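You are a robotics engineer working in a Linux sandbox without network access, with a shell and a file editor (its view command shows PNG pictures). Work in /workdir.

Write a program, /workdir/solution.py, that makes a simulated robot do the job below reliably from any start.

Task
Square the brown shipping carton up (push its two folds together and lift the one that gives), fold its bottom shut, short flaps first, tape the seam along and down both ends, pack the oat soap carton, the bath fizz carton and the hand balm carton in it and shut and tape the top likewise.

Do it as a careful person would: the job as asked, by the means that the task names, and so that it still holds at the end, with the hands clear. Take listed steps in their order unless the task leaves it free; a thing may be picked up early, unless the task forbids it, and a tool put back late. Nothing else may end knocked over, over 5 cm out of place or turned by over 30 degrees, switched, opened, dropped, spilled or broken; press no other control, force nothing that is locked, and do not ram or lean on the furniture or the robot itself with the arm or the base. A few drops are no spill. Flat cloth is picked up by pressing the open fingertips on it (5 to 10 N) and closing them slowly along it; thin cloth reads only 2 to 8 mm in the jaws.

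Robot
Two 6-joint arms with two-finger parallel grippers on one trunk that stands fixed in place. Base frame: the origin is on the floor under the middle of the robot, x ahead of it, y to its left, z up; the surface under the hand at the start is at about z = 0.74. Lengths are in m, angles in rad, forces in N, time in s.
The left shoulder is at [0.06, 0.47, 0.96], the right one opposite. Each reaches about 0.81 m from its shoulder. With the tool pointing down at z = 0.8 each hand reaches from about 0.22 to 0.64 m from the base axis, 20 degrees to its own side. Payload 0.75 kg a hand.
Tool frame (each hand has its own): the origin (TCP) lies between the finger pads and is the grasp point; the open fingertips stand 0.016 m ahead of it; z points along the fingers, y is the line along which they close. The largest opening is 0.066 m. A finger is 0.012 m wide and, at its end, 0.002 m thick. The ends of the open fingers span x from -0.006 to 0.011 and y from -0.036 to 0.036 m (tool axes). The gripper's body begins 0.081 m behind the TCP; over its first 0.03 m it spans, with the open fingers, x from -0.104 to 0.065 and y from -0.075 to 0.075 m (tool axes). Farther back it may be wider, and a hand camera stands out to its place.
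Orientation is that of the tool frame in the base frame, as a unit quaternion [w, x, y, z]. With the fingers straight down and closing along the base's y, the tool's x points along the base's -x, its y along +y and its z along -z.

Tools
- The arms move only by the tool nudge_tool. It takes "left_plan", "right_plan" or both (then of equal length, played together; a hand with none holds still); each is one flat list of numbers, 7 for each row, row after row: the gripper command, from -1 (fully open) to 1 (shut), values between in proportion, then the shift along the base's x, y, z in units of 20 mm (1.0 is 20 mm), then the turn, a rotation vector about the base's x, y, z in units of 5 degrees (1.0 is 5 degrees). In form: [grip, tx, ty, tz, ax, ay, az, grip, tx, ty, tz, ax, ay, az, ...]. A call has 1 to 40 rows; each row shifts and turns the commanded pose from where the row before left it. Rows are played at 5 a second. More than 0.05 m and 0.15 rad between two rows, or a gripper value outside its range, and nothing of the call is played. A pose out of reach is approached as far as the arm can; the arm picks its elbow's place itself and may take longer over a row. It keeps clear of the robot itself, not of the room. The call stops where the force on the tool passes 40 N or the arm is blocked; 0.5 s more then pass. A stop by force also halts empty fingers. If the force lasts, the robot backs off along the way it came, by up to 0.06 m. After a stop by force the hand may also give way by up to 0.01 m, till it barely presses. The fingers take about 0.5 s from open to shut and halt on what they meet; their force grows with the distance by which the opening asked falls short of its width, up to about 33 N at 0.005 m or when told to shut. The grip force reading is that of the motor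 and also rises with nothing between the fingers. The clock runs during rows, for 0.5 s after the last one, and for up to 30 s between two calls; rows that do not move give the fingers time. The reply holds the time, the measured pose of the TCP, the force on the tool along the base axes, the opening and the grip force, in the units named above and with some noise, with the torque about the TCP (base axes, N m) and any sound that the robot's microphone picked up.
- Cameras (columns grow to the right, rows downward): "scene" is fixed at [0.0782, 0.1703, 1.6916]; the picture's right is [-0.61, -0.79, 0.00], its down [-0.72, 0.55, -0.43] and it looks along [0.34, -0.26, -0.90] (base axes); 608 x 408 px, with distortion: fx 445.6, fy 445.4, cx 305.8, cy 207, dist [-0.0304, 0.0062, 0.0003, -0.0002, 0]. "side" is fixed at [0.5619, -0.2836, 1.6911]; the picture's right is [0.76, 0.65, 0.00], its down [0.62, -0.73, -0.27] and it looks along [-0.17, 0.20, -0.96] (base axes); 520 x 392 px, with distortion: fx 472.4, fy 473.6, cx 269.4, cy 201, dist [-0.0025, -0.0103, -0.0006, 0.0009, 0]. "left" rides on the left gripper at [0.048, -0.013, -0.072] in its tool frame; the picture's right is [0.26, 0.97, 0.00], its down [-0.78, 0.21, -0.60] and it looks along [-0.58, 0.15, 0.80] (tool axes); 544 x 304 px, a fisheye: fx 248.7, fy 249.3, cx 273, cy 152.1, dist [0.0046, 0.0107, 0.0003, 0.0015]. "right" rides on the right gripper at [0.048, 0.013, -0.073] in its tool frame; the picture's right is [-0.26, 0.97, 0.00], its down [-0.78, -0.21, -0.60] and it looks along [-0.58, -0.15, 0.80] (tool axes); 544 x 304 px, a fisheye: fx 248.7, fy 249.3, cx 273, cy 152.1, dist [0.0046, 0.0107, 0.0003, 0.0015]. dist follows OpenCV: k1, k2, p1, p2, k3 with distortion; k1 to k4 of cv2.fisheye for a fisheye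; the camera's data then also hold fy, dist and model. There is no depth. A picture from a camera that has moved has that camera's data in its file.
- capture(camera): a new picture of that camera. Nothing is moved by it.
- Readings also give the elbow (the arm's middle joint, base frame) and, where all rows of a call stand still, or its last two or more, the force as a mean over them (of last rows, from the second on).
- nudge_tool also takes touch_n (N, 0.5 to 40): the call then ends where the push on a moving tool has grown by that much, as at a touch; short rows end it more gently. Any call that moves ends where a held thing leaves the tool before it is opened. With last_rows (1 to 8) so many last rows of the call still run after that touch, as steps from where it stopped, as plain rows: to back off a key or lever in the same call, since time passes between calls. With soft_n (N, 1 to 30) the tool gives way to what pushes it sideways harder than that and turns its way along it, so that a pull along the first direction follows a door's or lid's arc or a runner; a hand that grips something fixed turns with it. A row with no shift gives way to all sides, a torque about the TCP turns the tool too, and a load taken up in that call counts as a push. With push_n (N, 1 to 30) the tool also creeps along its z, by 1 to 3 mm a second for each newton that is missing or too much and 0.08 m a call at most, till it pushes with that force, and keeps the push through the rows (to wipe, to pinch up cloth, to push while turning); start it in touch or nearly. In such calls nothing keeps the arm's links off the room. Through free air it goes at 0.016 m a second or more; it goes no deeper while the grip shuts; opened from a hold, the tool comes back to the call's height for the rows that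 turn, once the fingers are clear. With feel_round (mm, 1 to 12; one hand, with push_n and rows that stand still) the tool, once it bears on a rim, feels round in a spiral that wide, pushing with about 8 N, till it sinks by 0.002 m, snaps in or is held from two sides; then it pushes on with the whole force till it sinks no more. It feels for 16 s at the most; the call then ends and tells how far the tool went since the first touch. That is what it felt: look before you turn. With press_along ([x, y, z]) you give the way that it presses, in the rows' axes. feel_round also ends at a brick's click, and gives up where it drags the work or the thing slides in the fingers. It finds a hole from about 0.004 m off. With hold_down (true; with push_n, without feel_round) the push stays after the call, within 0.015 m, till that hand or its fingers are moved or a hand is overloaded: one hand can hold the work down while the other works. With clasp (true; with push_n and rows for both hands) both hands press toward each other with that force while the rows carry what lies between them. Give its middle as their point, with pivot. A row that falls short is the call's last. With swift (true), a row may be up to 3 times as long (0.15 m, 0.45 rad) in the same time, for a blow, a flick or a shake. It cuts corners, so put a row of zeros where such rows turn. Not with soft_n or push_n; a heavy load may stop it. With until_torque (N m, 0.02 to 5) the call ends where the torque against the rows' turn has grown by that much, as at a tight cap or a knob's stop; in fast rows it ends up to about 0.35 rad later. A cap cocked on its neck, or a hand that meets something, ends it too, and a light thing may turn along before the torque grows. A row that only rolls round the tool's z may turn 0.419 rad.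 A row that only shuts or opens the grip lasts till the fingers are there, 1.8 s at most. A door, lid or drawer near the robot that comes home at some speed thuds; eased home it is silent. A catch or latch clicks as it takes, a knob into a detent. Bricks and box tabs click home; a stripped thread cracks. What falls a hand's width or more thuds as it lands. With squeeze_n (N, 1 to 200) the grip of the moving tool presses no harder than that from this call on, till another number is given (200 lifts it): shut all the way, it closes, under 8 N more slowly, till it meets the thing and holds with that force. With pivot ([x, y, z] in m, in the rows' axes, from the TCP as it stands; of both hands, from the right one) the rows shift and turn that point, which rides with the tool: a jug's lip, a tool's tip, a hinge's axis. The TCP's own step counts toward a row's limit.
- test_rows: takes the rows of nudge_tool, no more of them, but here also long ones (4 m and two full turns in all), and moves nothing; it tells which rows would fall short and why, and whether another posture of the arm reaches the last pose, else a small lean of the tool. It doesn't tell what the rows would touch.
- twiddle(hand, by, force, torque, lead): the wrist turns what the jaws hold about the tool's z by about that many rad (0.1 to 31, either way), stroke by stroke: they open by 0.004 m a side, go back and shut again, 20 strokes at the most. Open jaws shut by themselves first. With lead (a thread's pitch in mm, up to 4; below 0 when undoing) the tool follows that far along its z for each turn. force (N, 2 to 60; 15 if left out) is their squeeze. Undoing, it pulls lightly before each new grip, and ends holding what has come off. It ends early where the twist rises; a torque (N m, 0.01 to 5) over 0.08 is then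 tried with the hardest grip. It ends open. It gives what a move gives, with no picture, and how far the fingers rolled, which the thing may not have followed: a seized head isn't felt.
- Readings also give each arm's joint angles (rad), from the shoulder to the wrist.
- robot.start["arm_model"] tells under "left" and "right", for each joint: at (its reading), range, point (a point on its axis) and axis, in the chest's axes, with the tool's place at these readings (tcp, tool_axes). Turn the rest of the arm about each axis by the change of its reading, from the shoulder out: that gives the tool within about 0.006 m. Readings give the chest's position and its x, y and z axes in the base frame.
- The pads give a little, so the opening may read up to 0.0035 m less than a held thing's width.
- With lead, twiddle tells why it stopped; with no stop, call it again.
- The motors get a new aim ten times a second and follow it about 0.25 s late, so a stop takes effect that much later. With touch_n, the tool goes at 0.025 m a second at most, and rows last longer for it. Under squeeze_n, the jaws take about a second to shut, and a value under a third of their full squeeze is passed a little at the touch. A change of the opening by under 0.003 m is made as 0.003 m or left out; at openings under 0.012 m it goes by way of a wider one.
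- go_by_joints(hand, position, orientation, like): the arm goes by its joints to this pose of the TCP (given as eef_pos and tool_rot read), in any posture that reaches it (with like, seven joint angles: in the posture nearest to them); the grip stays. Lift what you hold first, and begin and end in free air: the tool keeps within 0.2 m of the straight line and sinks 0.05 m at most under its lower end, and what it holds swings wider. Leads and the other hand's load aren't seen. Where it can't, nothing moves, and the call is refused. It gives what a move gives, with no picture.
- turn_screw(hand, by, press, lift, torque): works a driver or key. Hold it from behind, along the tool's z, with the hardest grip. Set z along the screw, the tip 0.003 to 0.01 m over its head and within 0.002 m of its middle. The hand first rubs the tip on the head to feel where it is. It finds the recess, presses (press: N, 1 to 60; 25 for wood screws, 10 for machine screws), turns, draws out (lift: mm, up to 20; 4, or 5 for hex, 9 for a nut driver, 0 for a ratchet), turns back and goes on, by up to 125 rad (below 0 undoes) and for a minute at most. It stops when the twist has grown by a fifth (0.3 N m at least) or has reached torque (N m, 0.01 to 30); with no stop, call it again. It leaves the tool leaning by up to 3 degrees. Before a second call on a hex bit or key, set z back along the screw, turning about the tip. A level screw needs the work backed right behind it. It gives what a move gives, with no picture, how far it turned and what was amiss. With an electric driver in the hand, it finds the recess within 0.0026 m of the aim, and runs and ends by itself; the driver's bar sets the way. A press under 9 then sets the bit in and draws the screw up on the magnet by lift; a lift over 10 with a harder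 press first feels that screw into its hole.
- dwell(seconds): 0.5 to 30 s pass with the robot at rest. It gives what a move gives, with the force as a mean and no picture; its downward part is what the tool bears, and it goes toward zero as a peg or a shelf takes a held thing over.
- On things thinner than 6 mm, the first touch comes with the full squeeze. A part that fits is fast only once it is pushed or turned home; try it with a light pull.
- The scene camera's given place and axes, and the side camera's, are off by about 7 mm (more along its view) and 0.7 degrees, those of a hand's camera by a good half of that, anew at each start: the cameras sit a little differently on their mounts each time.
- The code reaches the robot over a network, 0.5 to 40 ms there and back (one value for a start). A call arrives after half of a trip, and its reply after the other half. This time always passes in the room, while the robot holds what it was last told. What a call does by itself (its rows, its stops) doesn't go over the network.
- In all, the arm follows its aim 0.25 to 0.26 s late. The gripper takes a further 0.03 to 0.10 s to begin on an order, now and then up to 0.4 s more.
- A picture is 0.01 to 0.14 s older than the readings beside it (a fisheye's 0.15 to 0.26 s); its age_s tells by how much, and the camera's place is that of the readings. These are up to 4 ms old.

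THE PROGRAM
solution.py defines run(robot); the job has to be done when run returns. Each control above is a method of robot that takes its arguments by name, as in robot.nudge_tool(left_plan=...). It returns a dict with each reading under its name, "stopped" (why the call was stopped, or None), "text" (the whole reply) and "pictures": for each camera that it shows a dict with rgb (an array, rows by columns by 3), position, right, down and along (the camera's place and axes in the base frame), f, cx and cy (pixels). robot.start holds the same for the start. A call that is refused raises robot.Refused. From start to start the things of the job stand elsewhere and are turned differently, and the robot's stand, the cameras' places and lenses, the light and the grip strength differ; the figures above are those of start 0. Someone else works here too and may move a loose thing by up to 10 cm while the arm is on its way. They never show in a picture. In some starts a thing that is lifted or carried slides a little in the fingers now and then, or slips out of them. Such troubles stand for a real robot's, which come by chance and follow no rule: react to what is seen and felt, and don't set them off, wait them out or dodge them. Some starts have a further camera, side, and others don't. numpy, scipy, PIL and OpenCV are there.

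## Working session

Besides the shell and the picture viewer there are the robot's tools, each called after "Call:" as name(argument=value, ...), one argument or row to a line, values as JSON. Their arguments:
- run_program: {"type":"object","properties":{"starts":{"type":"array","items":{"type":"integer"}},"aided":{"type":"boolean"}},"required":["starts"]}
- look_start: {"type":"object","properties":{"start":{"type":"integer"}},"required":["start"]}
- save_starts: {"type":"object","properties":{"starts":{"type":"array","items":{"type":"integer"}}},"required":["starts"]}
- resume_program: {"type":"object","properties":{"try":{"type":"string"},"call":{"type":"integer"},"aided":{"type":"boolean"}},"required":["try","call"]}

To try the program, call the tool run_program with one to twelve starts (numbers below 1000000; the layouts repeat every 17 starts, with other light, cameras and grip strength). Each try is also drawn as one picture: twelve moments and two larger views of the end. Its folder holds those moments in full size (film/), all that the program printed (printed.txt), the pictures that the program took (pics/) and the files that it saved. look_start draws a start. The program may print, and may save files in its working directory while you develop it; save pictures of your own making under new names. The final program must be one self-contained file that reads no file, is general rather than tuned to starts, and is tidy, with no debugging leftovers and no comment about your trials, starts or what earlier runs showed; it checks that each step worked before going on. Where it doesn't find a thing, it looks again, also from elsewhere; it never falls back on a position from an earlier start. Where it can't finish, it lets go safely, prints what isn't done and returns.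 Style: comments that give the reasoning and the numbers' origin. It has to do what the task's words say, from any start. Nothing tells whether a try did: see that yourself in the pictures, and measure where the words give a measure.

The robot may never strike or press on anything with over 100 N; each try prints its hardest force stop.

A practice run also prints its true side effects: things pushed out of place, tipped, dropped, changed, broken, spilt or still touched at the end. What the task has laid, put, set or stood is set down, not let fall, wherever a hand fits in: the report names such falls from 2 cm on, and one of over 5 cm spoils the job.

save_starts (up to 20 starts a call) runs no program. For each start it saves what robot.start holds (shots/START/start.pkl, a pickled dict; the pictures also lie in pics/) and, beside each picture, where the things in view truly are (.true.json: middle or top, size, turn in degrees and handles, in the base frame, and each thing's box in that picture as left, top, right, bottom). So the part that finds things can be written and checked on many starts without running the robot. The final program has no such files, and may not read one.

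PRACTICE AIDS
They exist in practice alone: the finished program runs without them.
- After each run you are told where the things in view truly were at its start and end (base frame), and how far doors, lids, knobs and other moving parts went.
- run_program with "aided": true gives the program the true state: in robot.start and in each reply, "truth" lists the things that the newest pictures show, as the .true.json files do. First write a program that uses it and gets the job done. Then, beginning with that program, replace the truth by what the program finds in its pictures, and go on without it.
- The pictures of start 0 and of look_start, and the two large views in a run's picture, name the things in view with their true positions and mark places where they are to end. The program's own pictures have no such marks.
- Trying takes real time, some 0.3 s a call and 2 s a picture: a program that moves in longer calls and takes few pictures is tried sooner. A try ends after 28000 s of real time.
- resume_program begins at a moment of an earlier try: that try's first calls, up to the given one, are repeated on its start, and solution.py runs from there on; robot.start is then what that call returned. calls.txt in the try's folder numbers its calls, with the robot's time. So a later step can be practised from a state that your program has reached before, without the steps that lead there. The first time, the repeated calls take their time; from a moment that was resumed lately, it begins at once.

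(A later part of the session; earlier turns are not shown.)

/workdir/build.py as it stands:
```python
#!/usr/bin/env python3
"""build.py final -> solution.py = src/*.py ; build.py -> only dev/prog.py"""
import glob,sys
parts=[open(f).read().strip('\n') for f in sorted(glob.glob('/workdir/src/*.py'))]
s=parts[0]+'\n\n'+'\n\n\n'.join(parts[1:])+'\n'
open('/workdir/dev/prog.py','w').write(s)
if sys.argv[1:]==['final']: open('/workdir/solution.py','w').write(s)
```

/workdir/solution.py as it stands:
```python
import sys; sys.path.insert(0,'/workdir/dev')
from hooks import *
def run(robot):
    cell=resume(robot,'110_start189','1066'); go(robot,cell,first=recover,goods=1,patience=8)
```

```bash
cd /workdir && for f in runs/110_start189/log.txt runs/111_start189/log.txt runs/112_start189/log.txt; do echo == $f; grep -E "fetch_gun:196[145]|take_gun|grip \[|there tape" $f | cut -c1-150; done; grep -o "red \[[^]]*\] y[-0-9]* t[0-9]*" runs/112_start189/log.txt | uniq | head -20
```

```text
== runs/110_start189/log.txt
   there tape [-0.7 -0.5 -0.4] -0.2
#432 nu fetch_gun:1961 t614 r[0.293 -0.641 0.749] e[-3 2 -2][-0 0 -0] F[1 -0 1] w50 
#433 nu take_gun:1928 t615 r[0.298 -0.643 0.750] e[2 -0 -1][0 -0 1] F[-2 2 0] w50 
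#434 nu take_gun:1928 t616 r[0.295 -0.642 0.750] e[-1 1 -1][0 0 0] F[2 -0 -2] w50 
#435 nu take_gun:1929 t619 r[0.294 -0.642 0.750] e[-2 0 -1][0 0 -1] F[1 -1 -1] w24 
#436 nu fetch_gun:1964 t624 r[0.306 -0.640 0.897] e[-3 0 -3][0 0 0] F[1 -0 -6] w22 
#437 nu fetch_gun:1965 t626 r[0.305 -0.641 0.898] e[-4 -0 -2][-0 0 0] F[1 -1 -6] w22 
   grip [50.2 2.0 1.1 -1.5] true-est centre [7 4 0] roller [8 3 -1] carton [6 7] 0.4
   grip [50.2 1.8 1.1 -1.5] true-est centre [2 0 -4] roller [1 2 -3] carton [6 7] 0.4
   there tape [-0.4 -0.0 -0.3] -0.2
#1059 nu fetch_gun:1961 t1549 r[0.302 -0.640 0.753] e[1 2 2][-1 -0 0] F[0 0 1] w50 
#1060 nu take_gun:1928 t1550 r[0.301 -0.642 0.751] e[-1 -0 0][0 -0 0] F[-1 1 0] w50 
#1061 nu take_gun:1929 t1552 r[0.300 -0.642 0.751] e[-1 -1 -0][0 -0 -1] F[-1 0 -0] w24 
#1062 nu fetch_gun:1964 t1558 r[0.313 -0.639 0.897] e[-2 1 -3][0 0 0] F[1 -0 -6] w22 
#1063 nu fetch_gun:1965 t1559 r[0.312 -0.640 0.897] e[-3 0 -2][0 1 0] F[-0 0 -6] w22 
   grip [48.0 3.0 2.0 2.0] true-est centre [-8 -12 -26] roller [-17 -27 -54] carton [5 6] -0.0
== runs/111_start189/log.txt
   there tape [-0.7 -1.4 0.1] -0.5
#1221 nu fetch_gun:1961 t1779 r[0.303 -0.642 0.752] e[-2 -1 1][0 0 0] F[1 -0 1] w50 
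#1222 nu take_gun:1928 t1780 r[0.305 -0.640 0.750] e[-0 1 -1][0 -0 -0] F[0 0 2] w50 
#1223 nu take_gun:1928 t1781 r[0.304 -0.641 0.750] e[-0 1 -1][0 0 0] F[0 -0 -2] w50 
#1224 nu take_gun:1929 t1784 r[0.304 -0.641 0.750] e[-1 0 -1][-0 0 -0] F[0 1 0] w23 
#1225 nu fetch_gun:1964 t1790 r[0.317 -0.637 0.897] e[-1 -0 -3][0 0 1] F[0 -1 -6] w22 
#1226 nu fetch_gun:1965 t1791 r[0.316 -0.638 0.898] e[-2 -1 -2][-0 1 1] F[0 -1 -6] w22 
   grip [48.6 3.4 1.4 0.1] true-est centre [1 1 -0] roller [4 1 -3] carton [5 6] -0.3
   grip [52.0 -4.8 1.2 -5.0] true-est centre [1 -4 -4] roller [1 -3 -6] carton [5 6] -0.3
== runs/112_start189/log.txt
   there tape [-0.4 -0.2 0.2] -0.2
#1146 nu fetch_gun:1961 t1679 r[0.303 -0.642 0.750] e[-2 -0 -1][-0 -0 -0] F[0 -0 1] w50 
#1147 nu take_gun:1928 t1680 r[0.305 -0.642 0.750] e[-0 -0 -1][0 -0 0] F[-2 2 1] w50 
#1148 nu take_gun:1929 t1682 r[0.306 -0.641 0.750] e[0 1 -1][0 0 -0] F[-1 0 -0] w23 
#1149 nu fetch_gun:1964 t1688 r[0.315 -0.636 0.896] e[-4 1 -4][0 0 0] F[1 -1 -6] w22 
#1150 nu fetch_gun:1965 t1689 r[0.315 -0.637 0.897] e[-3 0 -3][-0 0 0] F[1 -1 -5] w22 
   grip [50.0 4.3 1.0 -0.4] true-est centre [8 2 -0] roller [9 1 -2] carton [9 6] 0.1
   grip [48.0 3.0 2.0 2.0] true-est centre [-2 4 -85] roller [-12 -3 -88] carton [9 6] 0.1
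   there tape [-1.0 -0.8 0.4] -0.4
#1267 nu fetch_gun:1961 t1866 r[0.378 -0.614 0.752] e[-0 0 1][-0 0 0] F[0 0 1] w50 
#1268 nu take_gun:1929 t1868 r[0.378 -0.613 0.751] e[-1 1 -0][0 0 0] F[2 1 4] w22 
#1269 nu fetch_gun:1964 t1874 r[0.380 -0.605 0.896] e[-2 -0 -4][0 1 1] F[1 0 -6] w22 
#1270 nu fetch_gun:1965 t1875 r[0.380 -0.605 0.897] e[-2 -1 -2][0 1 1] F[1 0 -6] w22 
   grip [48.7 3.3 1.2 0.0] true-est centre [5 1 -0] roller [6 -1 -3] carton [6 5] 0.2
   grip [48.5 2.7 1.1 -0.3] true-est centre [2 -3 -3] roller [1 -2 -3] carton [6 5] 0.2
red [0.333, -0.613, 0.769] y18 t0
red [0.34, -0.607, 0.894] y24 t30
red [0.554, -0.287, 0.89] y176 t88
red [0.403, -0.583, 0.769] y24 t0
red [0.406, -0.575, 0.895] y24 t30
red [0.557, -0.297, 0.962] y80 t91
red [0.346, -0.611, 0.769] y17 t0
```

```bash
cd /workdir && grep -n "HANDLE\|GUN_HEIGHT\|^TABLE\|A_TOUCH =" src/*.py | cut -c1-200; grep -n "def gun_blocks" -B6 -A22 src/50_things.py | cut -d- -f2- | cut -c1-200; grep -n "def trim" -A28 src/20_arm.py | cut -d- -f2-| cut -c1-200
```

```text
src/10_geometry.py:20:TABLE = 0.74  # the calibration is shifted so that the table top lies exactly here
src/20_arm.py:24:A_TOUCH = 13  # newtons: more than the force reading jumps in free air, when the friction changes sides
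src/50_things.py:187:HANDLE, HANDLE_SIZE = vec(-0.2283, 0.0308, 0), vec(0.127, 0.019, 0.0275)
src/50_things.py:188:GUN_HEIGHT, GUN_WEIGHT, GUN_MIDDLE = 0.028, 4.5, vec(-0.115, 0.045, 0)
src/50_things.py:190:GUN_SHAPE = np.vstack([ring(0.054, ROLL + 0.026 * Z), ring(0.0365, ROLL + 0.0275 * Z), cuboid(HANDLE_SIZE, HANDLE)])
src/50_things.py:194:GUN_RESTS = ((np.eye(3), GUN_HEIGHT, GUN_SHAPE),
src/50_things.py:195:             (Ry(-3.5 * DEG) @ Rx(np.pi), 0.021, np.vstack([cuboid(HANDLE_SIZE, HANDLE), SIDE_PLATE, ROLL_RIMS[25:35]])),
src/50_things.py:196:             (Ry(-22 * DEG) @ Rx(-np.pi / 2), 0.033, np.vstack([cuboid(HANDLE_SIZE, HANDLE), SIDE_PLATE[3:], ROLL_RIMS[np.r_[12:23, 36:47]]])))
src/50_things.py:203:            Block(HANDLE - HANDLE_SIZE / 2, HANDLE + HANDLE_SIZE / 2, frame)]
src/50_things.py:232:            x, y, _ = middle + (((patch - middle) @ ahead).max() - HANDLE_SIZE[0] / 2) * ahead
src/50_things.py:233:            found, frame = fit_gun(views, on_table(x, y, np.arctan2(ahead[1], ahead[0]), height) @ Frame(-R @ HANDLE, R), shape)
src/55_cell.py:114:    level = np.mean([height, gun.p[2] - TABLE - GUN_HEIGHT]
src/55_cell.py:122:    cell.note_gun(on_table(*gun.p[:2], gun.yaw, GUN_HEIGHT))
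src/66_taping.py:9:    return Frame(-R @ vec(along - 0.185, HANDLE[1] + across, -0.017 - deeper), R)
src/66_taping.py:43:            return cell.note_gun(on_table(*gun.p[:2], gun.yaw, GUN_HEIGHT) if gun.R[2, 2] > 0.5 else gun)
src/67_rescue.py:31:    top = vec(*cell.gun(*GUN_MIDDLE)[:2], TABLE + 2 * GUN_HEIGHT)
src/67_rescue.py:70:    return Frame(-R @ vec(-0.255, HANDLE[1], 0) - 0.013 * Z, R)
src/67_rescue.py:76:    nose = vec(0.008, 0, -GUN_HEIGHT)
# on the roll's rim and the handle's tail. For each, its turn, its handle's height, and what shows.
GUN_RESTS = ((np.eye(3), GUN_HEIGHT, GUN_SHAPE),
             (Ry(-3.5 * DEG) @ Rx(np.pi), 0.021, np.vstack([cuboid(HANDLE_SIZE, HANDLE), SIDE_PLATE, ROLL_RIMS[25:35]])),
             (Ry(-22 * DEG) @ Rx(-np.pi / 2), 0.033, np.vstack([cuboid(HANDLE_SIZE, HANDLE), SIDE_PLATE[3:], ROLL_RIMS[np.r_[12:23, 36:47]]])))


199:def gun_blocks(frame):
    return [Block(ROLL - (0.052, 0.052, 0.028), ROLL + (0.052, 0.052, 0.029), frame),
            Block(vec(-0.175, -0.002, -0.028), vec(-0.05, 0.06, -0.022), frame),  # side plate
            Block(vec(-0.05, -0.012, -0.028), vec(0.012, 0.03, 0.027), frame),    # tape, roller and blade
            Block(HANDLE - HANDLE_SIZE / 2, HANDLE + HANDLE_SIZE / 2, frame)]


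def fit_gun(views, guess, shape):
    """The share of the gun's edges that the views show near a guessed frame, and its frame.

    The round roll fits at any turn, and one edge of the handle can be taken for the other,
    8 degrees away. So the first fit is tried again at that turn to either side.
    """
    def frame_at(*numbers):
        return Frame(guess(*ROLL) + numbers[:3], Rz(numbers[3])) @ Frame(-guess.R @ ROLL, guess.R)

    def fitted(numbers, spread, reaches):
        return fit(lambda *n: frame_at(*n).world(shape), numbers, (spread, spread, 0.003, 7 * spread), tones(views), reaches)

    first = fitted(np.zeros(4), 0.018, (16, 12, 8, 5))[0]
    numbers, found, _ = max((fitted(first + (0, 0, 0, turn * DEG), 0.008, (8, 5, 3, 2.5)) for turn in (0, -8, 8)),
                            key=lambda result: result[1])
    return found, frame_at(*numbers)
336:    def trim(self, *arms, tries=2, within=0.0015, only=None, at_most=0.025):
        """Correct the orders by what the hands still miss; `only` along one direction or two."""
        for _ in range(tries):
            todo = []
            for arm in arms:
                miss = arm.miss if only is None else np.r_[np.atleast_2d(only) @ arm.miss[:3] @ np.atleast_2d(only), 0, 0, 0]
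                if length(miss[:3]) > at_most:
                    raise Trouble(f"something holds the {arm.name} hand back")
                if length(miss[:3]) > within or length(miss[3:]) > 1 * DEG:
                    arm.bias = arm.bias + miss
                    todo.append(arm)
            if not todo:
                return
            self.move({arm: arm.aim for arm in todo}, rest=2)

    def bear(self, arm, normal, tries=3):
        """In contact the surface decides where the tips are. Move the order along its normal
        to there, so that the hand presses with just the force of its aim."""
        for _ in range(tries):
            if abs(arm.miss[:3] @ normal) > 0.012:
                raise Trouble(f"the {arm.name} hand does not bear on what it should")
            beyond = -(arm.miss + arm.bias)[:3] @ normal
            if abs(beyond) > 0.0007:
                arm.bias = arm.bias + np.r_[beyond * normal, 0, 0, 0]
                self.move({arm: arm.aim}, rest=2)

    def grip(self, arm, gap, **options):
        self.move({arm: arm.aim.but(gap=gap)}, rest=2, **options)
```

```bash
cd /workdir && ./build.py final && cmp solution.py dev/solution_109.py && wc -l solution.py
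```

```text
2602 solution.py
```

Call:
run_program(
  starts=[190,191,192,193,194,195,196,197,198,199,200,201],
)

```text
start 190: the program ran to its end; ended at 1701 s after 1126 calls; force stops 0; side effects: none; picture: runs/113_start190/film.png
truly, at the start (base frame, m): brown shipping carton middle [0.438, -0.175, 0.742], turned -111.0 degrees; oat soap carton middle [0.607, 0.169, 0.764], turned 93.0 degrees; brown shipping carton inside top [0.396, -0.159, 0.818], turned -111.0 degrees; bath fizz carton middle [0.524, 0.18, 0.768], turned 93.0 degrees; hand balm carton middle [0.444, 0.17, 0.765], turned 93.0 degrees; brown shipping carton back bottom flap middle [0.3, -0.282, 0.751], turned to 0.0 degrees (shut 90.0, open 0.0); brown shipping carton front bottom flap middle [0.355, -0.142, 0.742], turned to 0.0 degrees (shut 90.0, open 0.0); brown shipping carton back wall middle [0.383, -0.314, 0.751], turned to 178.0 degrees (shut 90.0, open 0.0); brown shipping carton left bottom flap middle [0.372, -0.111, 0.748], turned to 0.0 degrees (shut 90.0, open 0.0); brown shipping carton left wall middle [0.451, -0.142, 0.748], turned to 2.0 degrees (shut 90.0, open 0.0); brown shipping carton back top flap middle [0.466, -0.347, 0.751], turned to 0.0 degrees (shut 90.0, open 0.0); brown shipping carton front top flap middle [0.52, -0.208, 0.742], turned to 0.0 degrees (shut 90.0, open 0.0); brown shipping carton left top flap middle [0.53, -0.173, 0.748], turned to 0.0 degrees (shut 90.0, open 0.0); carton leaflet middle [0.715, -0.208, 0.873], turned -79.0 degrees
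truly, at the end (base frame, m): brown shipping carton middle [0.435, -0.087, 0.792], turned -35.0 degrees; oat soap carton middle [0.389, -0.111, 0.762], turned -125.0 degrees; brown shipping carton inside top [0.391, -0.149, 0.748], turned -35.0 degrees; bath fizz carton middle [0.427, -0.15, 0.766], turned 55.0 degrees; hand balm carton middle [0.39, -0.14, 0.799], turned 56.0 degrees; brown shipping carton back top flap middle [0.371, -0.183, 0.843], turned to 90.3 degrees (shut 90.0, open 0.0); brown shipping carton back wall middle [0.349, -0.214, 0.792], turned to 91.0 degrees (shut 90.0, open 0.0); brown shipping carton left top flap middle [0.332, -0.107, 0.838], turned to 91.6 degrees (shut 90.0, open 0.0); brown shipping carton front top flap middle [0.413, -0.118, 0.843], turned to 90.4 degrees (shut 90.0, open 0.0); brown shipping carton back bottom flap middle [0.371, -0.183, 0.742], turned to 90.0 degrees (shut 90.0, open 0.0); brown shipping carton left wall middle [0.3, -0.086, 0.792], turned to 89.0 degrees (shut 90.0, open 0.0); red tape gun middle [0.594, -0.591, 0.769], turned 10.0 degrees
truly, parts that move: brown shipping carton back bottom flap turns from 90 (shut) to 0 (open) degrees: 0 at the start, 0 to 90.6 on the way, 90 at the end; brown shipping carton front bottom flap turns from 90 (shut) to 0 (open) degrees: 0 at the start, 0 to 90.7 on the way, 90 at the end; brown shipping carton back wall turns from 90 (shut) to 0 (open) degrees: 178 at the start, 45 to 178 on the way, 91 at the end; brown shipping carton left bottom flap turns from 90 (shut) to 0 (open) degrees: 0 at the start, 0 to 161.6 on the way, 89.7 at the end; brown shipping carton left wall turns from 90 (shut) to 0 (open) degrees: 2 at the start, 2 to 135 on the way, 89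 at the end; brown shipping carton back top flap turns from 90 (shut) to 0 (open) degrees: 0 at the start, -3.7 to 90.4 on the way, 90.3 at the end; brown shipping carton front top flap turns from 90 (shut) to 0 (open) degrees: 0 at the start, -0.1 to 90.4 on the way, 90.4 at the end; brown shipping carton left top flap turns from 90 (shut) to 0 (open) degrees: 0 at the start, -0.4 to 158.1 on the way, 91.6 at the end
Trouble while packing the oat soap carton: the oat soap carton slipped out of the left hand
Trouble while closing its top: the tape gun slipped out of the right hand
Trouble while closing its top: the tape gun slipped out of the right hand
The carton is packed and taped shut.

start 191: the program ran to its end; ended at 597 s after 339 calls; force stops 0; side effects: none; picture: runs/113_start191/film.png
truly, at the start (base frame, m): brown shipping carton middle [0.492, -0.207, 0.742], turned -84.0 degrees; oat soap carton middle [0.487, 0.091, 0.764], turned 71.0 degrees; brown shipping carton inside top [0.448, -0.212, 0.818], turned -84.0 degrees; bath fizz carton middle [0.414, 0.132, 0.768], turned 71.0 degrees; hand balm carton middle [0.337, 0.153, 0.765], turned 71.0 degrees; brown shipping carton left bottom flap middle [0.404, -0.181, 0.748], turned to 0.0 degrees (shut 90.0, open 0.0); brown shipping carton front bottom flap middle [0.404, -0.216, 0.742], turned to 0.0 degrees (shut 90.0, open 0.0); brown shipping carton left wall middle [0.489, -0.172, 0.748], turned to 2.0 degrees (shut 90.0, open 0.0); green work board middle [0.414, 0.127, 0.744], turned 71.0 degrees; brown shipping carton back bottom flap middle [0.418, -0.365, 0.751], turned to 0.0 degrees (shut 90.0, open 0.0); brown shipping carton right bottom flap middle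 [0.425, -0.4, 0.744], turned to -0.0 degrees (shut 90.0, open 0.0); brown shipping carton back wall middle [0.507, -0.357, 0.751], turned to 178.0 degrees (shut 90.0, open 0.0); brown shipping carton left top flap middle [0.573, -0.164, 0.748], turned to 0.0 degrees (shut 90.0, open 0.0); brown shipping carton right wall middle [0.51, -0.392, 0.744], turned to 2.0 degrees (shut 90.0, open 0.0); brown shipping carton front top flap middle [0.581, -0.199, 0.742], turned to 0.0 degrees (shut 90.0, open 0.0); brown shipping carton back top flap middle [0.595, -0.348, 0.751], turned to 0.0 degrees (shut 90.0, open 0.0)
truly, at the end (base frame, m): brown shipping carton middle [0.326, -0.158, 0.866], turned -21.0 degrees; oat soap carton middle [0.487, 0.091, 0.764], turned 71.0 degrees; brown shipping carton inside top [0.354, -0.086, 0.911], turned -21.0 degrees; bath fizz carton middle [0.414, 0.132, 0.768], turned 71.0 degrees; hand balm carton middle [0.337, 0.153, 0.765], turned 71.0 degrees; brown shipping carton front bottom flap middle [0.326, -0.158, 0.955], turned to -1.5 degrees (shut 90.0, open 0.0); red tape gun middle [0.423, -0.605, 0.769], turned 6.0 degrees; brown shipping carton right bottom flap middle [0.426, -0.112, 0.912], turned to 91.3 degrees (shut 90.0, open 0.0); brown shipping carton front top flap middle [0.326, -0.157, 0.778], turned to 0.8 degrees (shut 90.0, open 0.0); brown shipping carton right wall middle [0.461, -0.128, 0.866], turned to 87.4 degrees (shut 90.0, open 0.0); brown shipping carton left bottom flap middle [0.288, -0.062, 0.914], turned to 89.2 degrees (shut 90.0, open 0.0); brown shipping carton back bottom flap middle [0.381, -0.034, 0.951], turned to 28.5 degrees (shut 90.0, open 0.0); brown shipping carton left wall middle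 [0.253, -0.046, 0.866], turned to 87.4 degrees (shut 90.0, open 0.0); brown shipping carton right top flap middle [0.461, -0.128, 0.782], turned to 0.0 degrees (shut 90.0, open 0.0)
truly, parts that move: brown shipping carton left bottom flap turns from 90 (shut) to 0 (open) degrees: 0 at the start, 0 to 156.6 on the way, 89.2 at the end; brown shipping carton front bottom flap turns from 90 (shut) to 0 (open) degrees: 0 at the start, -6.7 to 14 on the way, -1.5 at the end; brown shipping carton left wall turns from 90 (shut) to 0 (open) degrees: 2 at the start, 2 to 135 on the way, 87.4 at the end; brown shipping carton back bottom flap turns from 90 (shut) to 0 (open) degrees: 0 at the start, 0 to 64.1 on the way, 28.5 at the end; brown shipping carton right bottom flap turns from 90 (shut) to 0 (open) degrees: -0 at the start, -0 to 160.4 on the way, 91.3 at the end; brown shipping carton back wall turns from 90 (shut) to 0 (open) degrees: 178 at the start, 45 to 178 on the way, 92.6 at the end; brown shipping carton left top flap turns from 90 (shut) to 0 (open) degrees: 0 at the start, 0 to 0 on the way, -0 at the end; brown shipping carton right wall turns from 90 (shut) to 0 (open) degrees: 2 at the start, 2 to 135 on the way, 87.4 at the end
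Trouble while closing its bottom: cannot find the carton
Trouble while closing its bottom: the hands have no room there
Trouble while closing its bottom: the hands have no room there
Trouble while closing its bottom: the hands have no room there
Trouble while closing its bottom: the hands have no room there
Trouble while closing its bottom: the hands have no room there
Trouble while closing its bottom: the hands have no room there
Not done: closing its bottom; turning it over; packing the oat soap carton; packing the bath fizz carton; packing the hand balm carton; closing its top

start 192: the program ran to its end; ended at 1713 s after 1101 calls; force stops 0; side effects: none; picture: runs/113_start192/film.png
truly, at the start (base frame, m): brown shipping carton middle [0.499, -0.194, 0.742], turned -85.0 degrees; oat soap carton middle [0.558, 0.116, 0.764], turned 107.0 degrees; brown shipping carton inside top [0.454, -0.197, 0.818], turned -85.0 degrees; bath fizz carton middle [0.475, 0.106, 0.768], turned 107.0 degrees; hand balm carton middle [0.4, 0.078, 0.765], turned 107.0 degrees; brown shipping carton front bottom flap middle [0.41, -0.201, 0.742], turned to 0.0 degrees (shut 90.0, open 0.0); brown shipping carton left bottom flap middle [0.411, -0.166, 0.748], turned to 0.0 degrees (shut 90.0, open 0.0); brown shipping carton back bottom flap middle [0.423, -0.351, 0.751], turned to 0.0 degrees (shut 90.0, open 0.0); brown shipping carton left wall middle [0.496, -0.159, 0.748], turned to 2.0 degrees (shut 90.0, open 0.0); brown shipping carton back wall middle [0.511, -0.343, 0.751], turned to 178.0 degrees (shut 90.0, open 0.0); brown shipping carton right bottom flap middle [0.43, -0.385, 0.744], turned to -0.0 degrees (shut 90.0, open 0.0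); brown shipping carton right wall middle [0.514, -0.378, 0.744], turned to 2.0 degrees (shut 90.0, open 0.0); brown shipping carton front top flap middle [0.587, -0.186, 0.742], turned to 0.0 degrees (shut 90.0, open 0.0); brown shipping carton left top flap middle [0.58, -0.151, 0.748], turned to 0.0 degrees (shut 90.0, open 0.0); brown shipping carton back top flap middle [0.6, -0.335, 0.751], turned to 0.0 degrees (shut 90.0, open 0.0); brown shipping carton right top flap middle [0.599, -0.371, 0.744], turned to -0.0 degrees (shut 90.0, open 0.0)
truly, at the end (base frame, m): brown shipping carton middle [0.433, -0.075, 0.792], turned -36.0 degrees; oat soap carton middle [0.382, -0.097, 0.762], turned -126.0 degrees; brown shipping carton inside top [0.387, -0.136, 0.748], turned -36.0 degrees; bath fizz carton middle [0.421, -0.14, 0.766], turned -125.0 degrees; hand balm carton middle [0.385, -0.133, 0.799], turned -125.0 degrees; brown shipping carton back top flap middle [0.369, -0.171, 0.843], turned to 90.2 degrees (shut 90.0, open 0.0); brown shipping carton back wall middle [0.347, -0.202, 0.792], turned to 92.4 degrees (shut 90.0, open 0.0); brown shipping carton right top flap middle [0.448, -0.183, 0.839], turned to 90.2 degrees (shut 90.0, open 0.0); brown shipping carton right wall middle [0.48, -0.204, 0.792], turned to 87.6 degrees (shut 90.0, open 0.0); brown shipping carton left top flap middle [0.331, -0.093, 0.839], turned to 90.3 degrees (shut 90.0, open 0.0); brown shipping carton front top flap middle [0.41, -0.105, 0.843], turned to 90.3 degrees (shut 90.0, open 0.0); brown shipping carton back bottom flap middle [0.369, -0.171, 0.742], turned to 90.0 degrees (shut 90.0, open 0.0)
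truly, parts that move: brown shipping carton front bottom flap turns from 90 (shut) to 0 (open) degrees: 0 at the start, 0 to 90.4 on the way, 90 at the end; brown shipping carton left bottom flap turns from 90 (shut) to 0 (open) degrees: 0 at the start, 0 to 157.9 on the way, 89.7 at the end; brown shipping carton back bottom flap turns from 90 (shut) to 0 (open) degrees: 0 at the start, 0 to 90.3 on the way, 90 at the end; brown shipping carton left wall turns from 90 (shut) to 0 (open) degrees: 2 at the start, 2 to 135 on the way, 87.6 at the end; brown shipping carton back wall turns from 90 (shut) to 0 (open) degrees: 178 at the start, 45 to 178 on the way, 92.4 at the end; brown shipping carton right bottom flap turns from 90 (shut) to 0 (open) degrees: -0 at the start, -0 to 158.3 on the way, 89.7 at the end; brown shipping carton right wall turns from 90 (shut) to 0 (open) degrees: 2 at the start, 2 to 135 on the way, 87.6 at the end; brown shipping carton front top flap turns from 90 (shut) to 0 (open) degrees: 0 at the start, -0.7 to 90.3 on the way, 90.3 at the end
While taping: the right hand does not bear on what it should
Trouble while closing its bottom: the tape was not heard to unwind
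Trouble while closing its top: the tape gun does not sit well in the hand
The carton is packed and taped shut.

start 193: the program ran to its end; ended at 1378 s after 888 calls; force stops 0; side effects: none; picture: runs/113_start193/film.png
truly, at the start (base frame, m): brown shipping carton middle [0.362, -0.246, 0.742], turned -79.0 degrees; oat soap carton middle [0.33, 0.123, 0.764], turned -120.0 degrees; brown shipping carton inside top [0.318, -0.254, 0.818], turned -79.0 degrees; bath fizz carton middle [0.393, 0.069, 0.768], turned -120.0 degrees; hand balm carton middle [0.465, 0.033, 0.765], turned -120.0 degrees; brown shipping carton back wall middle [0.391, -0.393, 0.751], turned to 178.0 degrees (shut 90.0, open 0.0); brown shipping carton back top flap middle [0.478, -0.375, 0.751], turned to 0.0 degrees (shut 90.0, open 0.0); green work board middle [0.394, 0.074, 0.744], turned -120.0 degrees; brown shipping carton back bottom flap middle [0.304, -0.41, 0.751], turned to 0.0 degrees (shut 90.0, open 0.0); carton leaflet middle [0.665, -0.308, 0.873], turned -90.0 degrees; brown shipping carton front top flap middle [0.449, -0.228, 0.742], turned to 0.0 degrees (shut 90.0, open 0.0); brown shipping carton left wall middle [0.355, -0.211, 0.748], turned to 2.0 degrees (shut 90.0, open 0.0); brown shipping carton left top flap middle [0.438, -0.195, 0.748], turned to 0.0 degrees (shut 90.0, open 0.0); brown shipping carton front bottom flap middle [0.275, -0.263, 0.742], turned to 0.0 degrees (shut 90.0, open 0.0); brown shipping carton left bottom flap middle [0.272, -0.228, 0.748], turned to 0.0 degrees (shut 90.0, open 0.0); red tape gun middle [0.513, -0.655, 0.769], turned 2.0 degrees
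truly, at the end (base frame, m): brown shipping carton middle [0.44, -0.085, 0.792], turned -35.0 degrees; oat soap carton middle [0.385, -0.11, 0.763], turned -122.0 degrees; brown shipping carton inside top [0.396, -0.149, 0.748], turned -35.0 degrees; bath fizz carton middle [0.426, -0.151, 0.766], turned 56.0 degrees; hand balm carton middle [0.392, -0.142, 0.799], turned -124.0 degrees; brown shipping carton back top flap middle [0.375, -0.181, 0.843], turned to 90.4 degrees (shut 90.0, open 0.0); brown shipping carton back wall middle [0.354, -0.213, 0.792], turned to 90.6 degrees (shut 90.0, open 0.0); brown shipping carton right top flap middle [0.457, -0.191, 0.838], turned to 91.8 degrees (shut 90.0, open 0.0); brown shipping carton right wall middle [0.489, -0.213, 0.792], turned to 89.4 degrees (shut 90.0, open 0.0); brown shipping carton left top flap middle [0.336, -0.107, 0.838], turned to 92.1 degrees (shut 90.0, open 0.0); brown shipping carton front top flap middle [0.418, -0.117, 0.843], turned to 90.4 degrees (shut 90.0, open 0.0); brown shipping carton back bottom flap middle [0.375, -0.181, 0.742], turned to 90.0 degrees (shut 90.0, open 0.0); red tape gun middle [0.528, -0.653, 0.769], turned 2.0 degrees; carton leaflet middle [0.665, -0.308, 0.873], turned -90.0 degrees; brown shipping carton left wall middle [0.304, -0.086, 0.792], turned to 89.4 degrees (shut 90.0, open 0.0)
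truly, parts that move: brown shipping carton back wall turns from 90 (shut) to 0 (open) degrees: 178 at the start, 45 to 178 on the way, 90.6 at the end; brown shipping carton back top flap turns from 90 (shut) to 0 (open) degrees: 0 at the start, -1.5 to 90.5 on the way, 90.4 at the end; brown shipping carton back bottom flap turns from 90 (shut) to 0 (open) degrees: 0 at the start, 0 to 90.6 on the way, 90 at the end; brown shipping carton front top flap turns from 90 (shut) to 0 (open) degrees: 0 at the start, -0.2 to 90.5 on the way, 90.4 at the end; brown shipping carton left wall turns from 90 (shut) to 0 (open) degrees: 2 at the start, 2 to 135 on the way, 89.4 at the end; brown shipping carton left top flap turns from 90 (shut) to 0 (open) degrees: 0 at the start, -0.8 to 155.9 on the way, 92.1 at the end; brown shipping carton front bottom flap turns from 90 (shut) to 0 (open) degrees: 0 at the start, 0 to 90.7 on the way, 90 at the end; brown shipping carton left bottom flap turns from 90 (shut) to 0 (open) degrees: 0 at the start, 0 to 156 on the way, 89.7 at the end
Trouble while closing its top: the tape gun slipped out of the right hand
The carton is packed and taped shut.

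start 194: the program ran to its end; ended at 1648 s after 1064 calls; force stops 0; side effects: none; picture: runs/113_start194/film.png
truly, at the start (base frame, m): brown shipping carton middle [0.453, -0.164, 0.742], turned -102.0 degrees; oat soap carton middle [0.479, 0.094, 0.764], turned 75.0 degrees; brown shipping carton inside top [0.409, -0.154, 0.818], turned -102.0 degrees; bath fizz carton middle [0.404, 0.13, 0.768], turned 75.0 degrees; hand balm carton middle [0.325, 0.147, 0.765], turned 75.0 degrees; brown shipping carton front bottom flap middle [0.366, -0.145, 0.742], turned to 0.0 degrees (shut 90.0, open 0.0); brown shipping carton left bottom flap middle [0.377, -0.112, 0.748], turned to 0.0 degrees (shut 90.0, open 0.0); brown shipping carton left wall middle [0.46, -0.129, 0.748], turned to 2.0 degrees (shut 90.0, open 0.0); brown shipping carton back bottom flap middle [0.335, -0.292, 0.751], turned to 0.0 degrees (shut 90.0, open 0.0); brown shipping carton back wall middle [0.422, -0.31, 0.751], turned to 178.0 degrees (shut 90.0, open 0.0); brown shipping carton front top flap middle [0.54, -0.182, 0.742], turned to 0.0 degrees (shut 90.0, open 0.0); brown shipping carton left top flap middle [0.544, -0.147, 0.748], turned to 0.0 degrees (shut 90.0, open 0.0); brown shipping carton back top flap middle [0.509, -0.329, 0.751], turned to 0.0 degrees (shut 90.0, open 0.0); green work board middle [0.404, 0.125, 0.744], turned 75.0 degrees; carton leaflet middle [0.69, -0.206, 0.873], turned -92.0 degrees
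truly, at the end (base frame, m): brown shipping carton middle [0.436, -0.073, 0.792], turned -36.0 degrees; oat soap carton middle [0.384, -0.094, 0.762], turned -126.0 degrees; brown shipping carton inside top [0.391, -0.135, 0.748], turned -36.0 degrees; bath fizz carton middle [0.422, -0.139, 0.766], turned -127.0 degrees; hand balm carton middle [0.389, -0.128, 0.799], turned -126.0 degrees; brown shipping carton back top flap middle [0.371, -0.168, 0.843], turned to 90.3 degrees (shut 90.0, open 0.0); brown shipping carton back wall middle [0.348, -0.199, 0.792], turned to 91.4 degrees (shut 90.0, open 0.0); brown shipping carton right top flap middle [0.451, -0.18, 0.839], turned to 90.8 degrees (shut 90.0, open 0.0); red tape gun middle [0.485, -0.609, 0.769], turned 10.0 degrees; brown shipping carton right wall middle [0.482, -0.202, 0.792], turned to 88.6 degrees (shut 90.0, open 0.0); brown shipping carton left top flap middle [0.333, -0.091, 0.838], turned to 91.3 degrees (shut 90.0, open 0.0); brown shipping carton front top flap middle [0.414, -0.103, 0.843], turned to 90.4 degrees (shut 90.0, open 0.0); brown shipping carton back bottom flap middle [0.371, -0.168, 0.742], turned to 90.0 degrees (shut 90.0, open 0.0)
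truly, parts that move: brown shipping carton front bottom flap turns from 90 (shut) to 0 (open) degrees: 0 at the start, 0 to 90.7 on the way, 90 at the end; brown shipping carton left bottom flap turns from 90 (shut) to 0 (open) degrees: 0 at the start, 0 to 159 on the way, 89.7 at the end; brown shipping carton left wall turns from 90 (shut) to 0 (open) degrees: 2 at the start, 2 to 135 on the way, 88.6 at the end; brown shipping carton back bottom flap turns from 90 (shut) to 0 (open) degrees: 0 at the start, 0 to 90.5 on the way, 90 at the end; brown shipping carton back wall turns from 90 (shut) to 0 (open) degrees: 178 at the start, 45 to 178 on the way, 91.4 at the end; brown shipping carton front top flap turns from 90 (shut) to 0 (open) degrees: 0 at the start, -0.5 to 90.4 on the way, 90.4 at the end; brown shipping carton left top flap turns from 90 (shut) to 0 (open) degrees: 0 at the start, -0.8 to 157.6 on the way, 91.3 at the end; brown shipping carton back top flap turns from 90 (shut) to 0 (open) degrees: 0 at the start, -3.3 to 90.4 on the way, 90.3 at the end
Trouble while closing its top: the tape gun slipped out of the right hand
Trouble while closing its top: the tape gun slipped out of the right hand
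The carton is packed and taped shut.

start 195: the program ran to its end; ended at 1292 s after 844 calls; force stops 0; side effects: none; picture: runs/113_start195/film.png
truly, at the start (base frame, m): brown shipping carton middle [0.401, -0.083, 0.742], turned -76.0 degrees; oat soap carton middle [0.41, 0.243, 0.764], turned -52.0 degrees; brown shipping carton inside top [0.358, -0.094, 0.818], turned -76.0 degrees; bath fizz carton middle [0.484, 0.281, 0.768], turned -52.0 degrees; hand balm carton middle [0.545, 0.334, 0.765], turned -52.0 degrees; green work board middle [0.48, 0.284, 0.744], turned -52.0 degrees; brown shipping carton left bottom flap middle [0.31, -0.069, 0.748], turned to 0.0 degrees (shut 90.0, open 0.0); brown shipping carton front bottom flap middle [0.315, -0.104, 0.742], turned to 0.0 degrees (shut 90.0, open 0.0); brown shipping carton left wall middle [0.392, -0.049, 0.748], turned to 2.0 degrees (shut 90.0, open 0.0); brown shipping carton back bottom flap middle [0.351, -0.25, 0.751], turned to 0.0 degrees (shut 90.0, open 0.0); brown shipping carton left top flap middle [0.475, -0.028, 0.748], turned to 0.0 degrees (shut 90.0, open 0.0); brown shipping carton back wall middle [0.437, -0.228, 0.751], turned to 178.0 degrees (shut 90.0, open 0.0); brown shipping carton front top flap middle [0.487, -0.062, 0.742], turned to 0.0 degrees (shut 90.0, open 0.0); brown shipping carton back top flap middle [0.523, -0.207, 0.751], turned to 0.0 degrees (shut 90.0, open 0.0)
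truly, at the end (base frame, m): brown shipping carton middle [0.434, -0.094, 0.792], turned -35.0 degrees; oat soap carton middle [0.379, -0.118, 0.763], turned -121.0 degrees; brown shipping carton inside top [0.39, -0.156, 0.748], turned -35.0 degrees; bath fizz carton middle [0.422, -0.158, 0.766], turned 55.0 degrees; hand balm carton middle [0.388, -0.148, 0.799], turned 55.0 degrees; brown shipping carton back top flap middle [0.368, -0.189, 0.843], turned to 90.5 degrees (shut 90.0, open 0.0); red tape gun middle [0.476, -0.496, 0.769], turned 24.0 degrees; brown shipping carton back wall middle [0.346, -0.22, 0.792], turned to 90.4 degrees (shut 90.0, open 0.0); brown shipping carton right top flap middle [0.45, -0.199, 0.837], turned to 93.5 degrees (shut 90.0, open 0.0); green work board middle [0.48, 0.284, 0.744], turned -52.0 degrees; brown shipping carton left top flap middle [0.33, -0.114, 0.836], turned to 94.0 degrees (shut 90.0, open 0.0); brown shipping carton front top flap middle [0.412, -0.125, 0.843], turned to 90.6 degrees (shut 90.0, open 0.0); brown shipping carton back bottom flap middle [0.368, -0.189, 0.742], turned to 90.0 degrees (shut 90.0, open 0.0); brown shipping carton left wall middle [0.299, -0.092, 0.792], turned to 89.6 degrees (shut 90.0, open 0.0)
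truly, parts that move: brown shipping carton left bottom flap turns from 90 (shut) to 0 (open) degrees: 0 at the start, 0 to 158 on the way, 89.7 at the end; brown shipping carton front bottom flap turns from 90 (shut) to 0 (open) degrees: 0 at the start, 0 to 90.7 on the way, 90 at the end; brown shipping carton left wall turns from 90 (shut) to 0 (open) degrees: 2 at the start, 2 to 135 on the way, 89.6 at the end; brown shipping carton back bottom flap turns from 90 (shut) to 0 (open) degrees: 0 at the start, 0 to 90.6 on the way, 90 at the end; brown shipping carton left top flap turns from 90 (shut) to 0 (open) degrees: 0 at the start, -0.4 to 159.7 on the way, 94 at the end; brown shipping carton back wall turns from 90 (shut) to 0 (open) degrees: 178 at the start, 45 to 178 on the way, 90.4 at the end; brown shipping carton front top flap turns from 90 (shut) to 0 (open) degrees: 0 at the start, -0.5 to 90.6 on the way, 90.6 at the end; brown shipping carton back top flap turns from 90 (shut) to 0 (open) degrees: 0 at the start, -2.8 to 90.6 on the way, 90.5 at the end
Trouble while closing its bottom: the tape gun slipped out of the right hand
The carton is packed and taped shut.

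start 196: the program ran to its end; ended at 1328 s after 867 calls; force stops 0; side effects: none; picture: runs/113_start196/film.png
truly, at the start (base frame, m): brown shipping carton middle [0.43, -0.189, 0.742], turned -95.0 degrees; oat soap carton middle [0.419, 0.216, 0.764], turned 149.0 degrees; brown shipping carton inside top [0.386, -0.185, 0.818], turned -95.0 degrees; bath fizz carton middle [0.364, 0.153, 0.768], turned 149.0 degrees; hand balm carton middle [0.327, 0.082, 0.765], turned 149.0 degrees; brown shipping carton left wall middle [0.433, -0.154, 0.748], turned to 2.0 degrees (shut 90.0, open 0.0); brown shipping carton left bottom flap middle [0.349, -0.146, 0.748], turned to 0.0 degrees (shut 90.0, open 0.0); green work board middle [0.369, 0.152, 0.744], turned 149.0 degrees; brown shipping carton front bottom flap middle [0.342, -0.181, 0.742], turned to 0.0 degrees (shut 90.0, open 0.0); brown shipping carton left top flap middle [0.518, -0.162, 0.748], turned to 0.0 degrees (shut 90.0, open 0.0); brown shipping carton back wall middle [0.416, -0.338, 0.751], turned to 178.0 degrees (shut 90.0, open 0.0); brown shipping carton front top flap middle [0.518, -0.197, 0.742], turned to 0.0 degrees (shut 90.0, open 0.0); brown shipping carton back bottom flap middle [0.328, -0.33, 0.751], turned to 0.0 degrees (shut 90.0, open 0.0); brown shipping carton back top flap middle [0.504, -0.347, 0.751], turned to 0.0 degrees (shut 90.0, open 0.0); brown shipping carton right bottom flap middle [0.328, -0.365, 0.744], turned to -0.0 degrees (shut 90.0, open 0.0); carton leaflet middle [0.692, -0.197, 0.873], turned -106.0 degrees
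truly, at the end (base frame, m): brown shipping carton middle [0.43, -0.081, 0.792], turned -36.0 degrees; oat soap carton middle [0.38, -0.102, 0.762], turned -125.0 degrees; brown shipping carton inside top [0.385, -0.143, 0.748], turned -36.0 degrees; bath fizz carton middle [0.42, -0.142, 0.766], turned -126.0 degrees; hand balm carton middle [0.386, -0.137, 0.8], turned 55.0 degrees; red tape gun middle [0.42, -0.573, 0.769], turned 0.0 degrees; brown shipping carton back top flap middle [0.366, -0.177, 0.843], turned to 90.3 degrees (shut 90.0, open 0.0); brown shipping carton back wall middle [0.343, -0.208, 0.792], turned to 91.7 degrees (shut 90.0, open 0.0); brown shipping carton left top flap middle [0.327, -0.1, 0.838], turned to 91.7 degrees (shut 90.0, open 0.0); brown shipping carton front top flap middle [0.407, -0.112, 0.843], turned to 90.4 degrees (shut 90.0, open 0.0); brown shipping carton back bottom flap middle [0.366, -0.177, 0.742], turned to 90.0 degrees (shut 90.0, open 0.0); green work board middle [0.369, 0.152, 0.744], turned 149.0 degrees
truly, parts that move: brown shipping carton left wall turns from 90 (shut) to 0 (open) degrees: 2 at the start, 2 to 135 on the way, 88.3 at the end; brown shipping carton left bottom flap turns from 90 (shut) to 0 (open) degrees: 0 at the start, 0 to 158.1 on the way, 89.7 at the end; brown shipping carton front bottom flap turns from 90 (shut) to 0 (open) degrees: 0 at the start, 0 to 90.5 on the way, 90 at the end; brown shipping carton left top flap turns from 90 (shut) to 0 (open) degrees: 0 at the start, -0.3 to 160.2 on the way, 91.7 at the end; brown shipping carton back wall turns from 90 (shut) to 0 (open) degrees: 178 at the start, 45 to 178 on the way, 91.7 at the end; brown shipping carton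 front top flap turns from 90 (shut) to 0 (open) degrees: 0 at the start, -0.9 to 90.4 on the way, 90.4 at the end; brown shipping carton back bottom flap turns from 90 (shut) to 0 (open) degrees: 0 at the start, 0 to 90.4 on the way, 90 at the end; brown shipping carton back top flap turns from 90 (shut) to 0 (open) degrees: 0 at the start, -1.3 to 90.5 on the way, 90.3 at the end
The carton is packed and taped shut.

start 197: the program ran to its end; ended at 2061 s after 1334 calls; force stops 0; side effects: none; picture: runs/113_start197/film.png
truly, at the start (base frame, m): brown shipping carton middle [0.441, -0.115, 0.742], turned -95.0 degrees; oat soap carton middle [0.345, 0.274, 0.764], turned -126.0 degrees; brown shipping carton inside top [0.396, -0.111, 0.819], turned -95.0 degrees; bath fizz carton middle [0.402, 0.214, 0.768], turned -126.0 degrees; hand balm carton middle [0.47, 0.171, 0.765], turned -126.0 degrees; brown shipping carton left bottom flap middle [0.359, -0.073, 0.748], turned to 0.0 degrees (shut 90.0, open 0.0); brown shipping carton front bottom flap middle [0.352, -0.107, 0.742], turned to -0.0 degrees (shut 90.0, open 0.0); brown shipping carton left wall middle [0.444, -0.08, 0.748], turned to 2.0 degrees (shut 90.0, open 0.0); brown shipping carton back bottom flap middle [0.339, -0.257, 0.751], turned to 0.0 degrees (shut 90.0, open 0.0); brown shipping carton back wall middle [0.428, -0.264, 0.751], turned to 178.0 degrees (shut 90.0, open 0.0); brown shipping carton left top flap middle [0.528, -0.087, 0.748], turned to 0.0 degrees (shut 90.0, open 0.0); brown shipping carton front top flap middle [0.529, -0.123, 0.742], turned to -0.0 degrees (shut 90.0, open 0.0); brown shipping carton back top flap middle [0.516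, -0.272, 0.751], turned to 0.0 degrees (shut 90.0, open 0.0); green work board middle [0.403, 0.219, 0.744], turned -126.0 degrees; carton leaflet middle [0.72, -0.123, 0.873], turned -75.0 degrees
truly, at the end (base frame, m): brown shipping carton middle [0.432, -0.073, 0.792], turned -36.0 degrees; oat soap carton middle [0.382, -0.097, 0.762], turned -123.0 degrees; brown shipping carton inside top [0.387, -0.135, 0.748], turned -36.0 degrees; bath fizz carton middle [0.423, -0.137, 0.766], turned -126.0 degrees; hand balm carton middle [0.389, -0.127, 0.799], turned -125.0 degrees; brown shipping carton back top flap middle [0.368, -0.169, 0.843], turned to 90.4 degrees (shut 90.0, open 0.0); brown shipping carton back wall middle [0.346, -0.2, 0.792], turned to 91.5 degrees (shut 90.0, open 0.0); brown shipping carton right top flap middle [0.448, -0.18, 0.838], turned to 91.6 degrees (shut 90.0, open 0.0); red tape gun middle [0.509, -0.573, 0.769], turned 19.0 degrees; brown shipping carton right wall middle [0.48, -0.201, 0.792], turned to 88.5 degrees (shut 90.0, open 0.0); green work board middle [0.403, 0.219, 0.744], turned -126.0 degrees; brown shipping carton left top flap middle [0.329, -0.092, 0.837], turned to 92.6 degrees (shut 90.0, open 0.0); brown shipping carton front top flap middle [0.41, -0.104, 0.843], turned to 90.4 degrees (shut 90.0, open 0.0); brown shipping carton back bottom flap middle [0.368, -0.169, 0.742], turned to 90.0 degrees (shut 90.0, open 0.0)
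truly, parts that move: brown shipping carton left bottom flap turns from 90 (shut) to 0 (open) degrees: 0 at the start, 0 to 159.1 on the way, 89.7 at the end; brown shipping carton front bottom flap turns from 90 (shut) to 0 (open) degrees: -0 at the start, -0 to 90.9 on the way, 90 at the end; brown shipping carton left wall turns from 90 (shut) to 0 (open) degrees: 2 at the start, 2 to 135 on the way, 88.5 at the end; brown shipping carton back bottom flap turns from 90 (shut) to 0 (open) degrees: 0 at the start, 0 to 90.7 on the way, 90 at the end; brown shipping carton back wall turns from 90 (shut) to 0 (open) degrees: 178 at the start, 45 to 178 on the way, 91.5 at the end; brown shipping carton left top flap turns from 90 (shut) to 0 (open) degrees: 0 at the start, -0.6 to 158.2 on the way, 92.6 at the end; brown shipping carton front top flap turns from 90 (shut) to 0 (open) degrees: -0 at the start, -0.4 to 90.5 on the way, 90.4 at the end; brown shipping carton back top flap turns from 90 (shut) to 0 (open) degrees: 0 at the start, -2.7 to 90.6 on the way, 90.4 at the end
Trouble while closing its bottom: the tape gun slipped out of the right hand
Trouble while closing its bottom: the tape gun slipped out of the right hand
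The tape does not cover the seam and both ends.
The carton is packed and taped shut.

start 198: the program ran to its end; ended at 1412 s after 945 calls; force stops 0; side effects: none; picture: runs/113_start198/film.png
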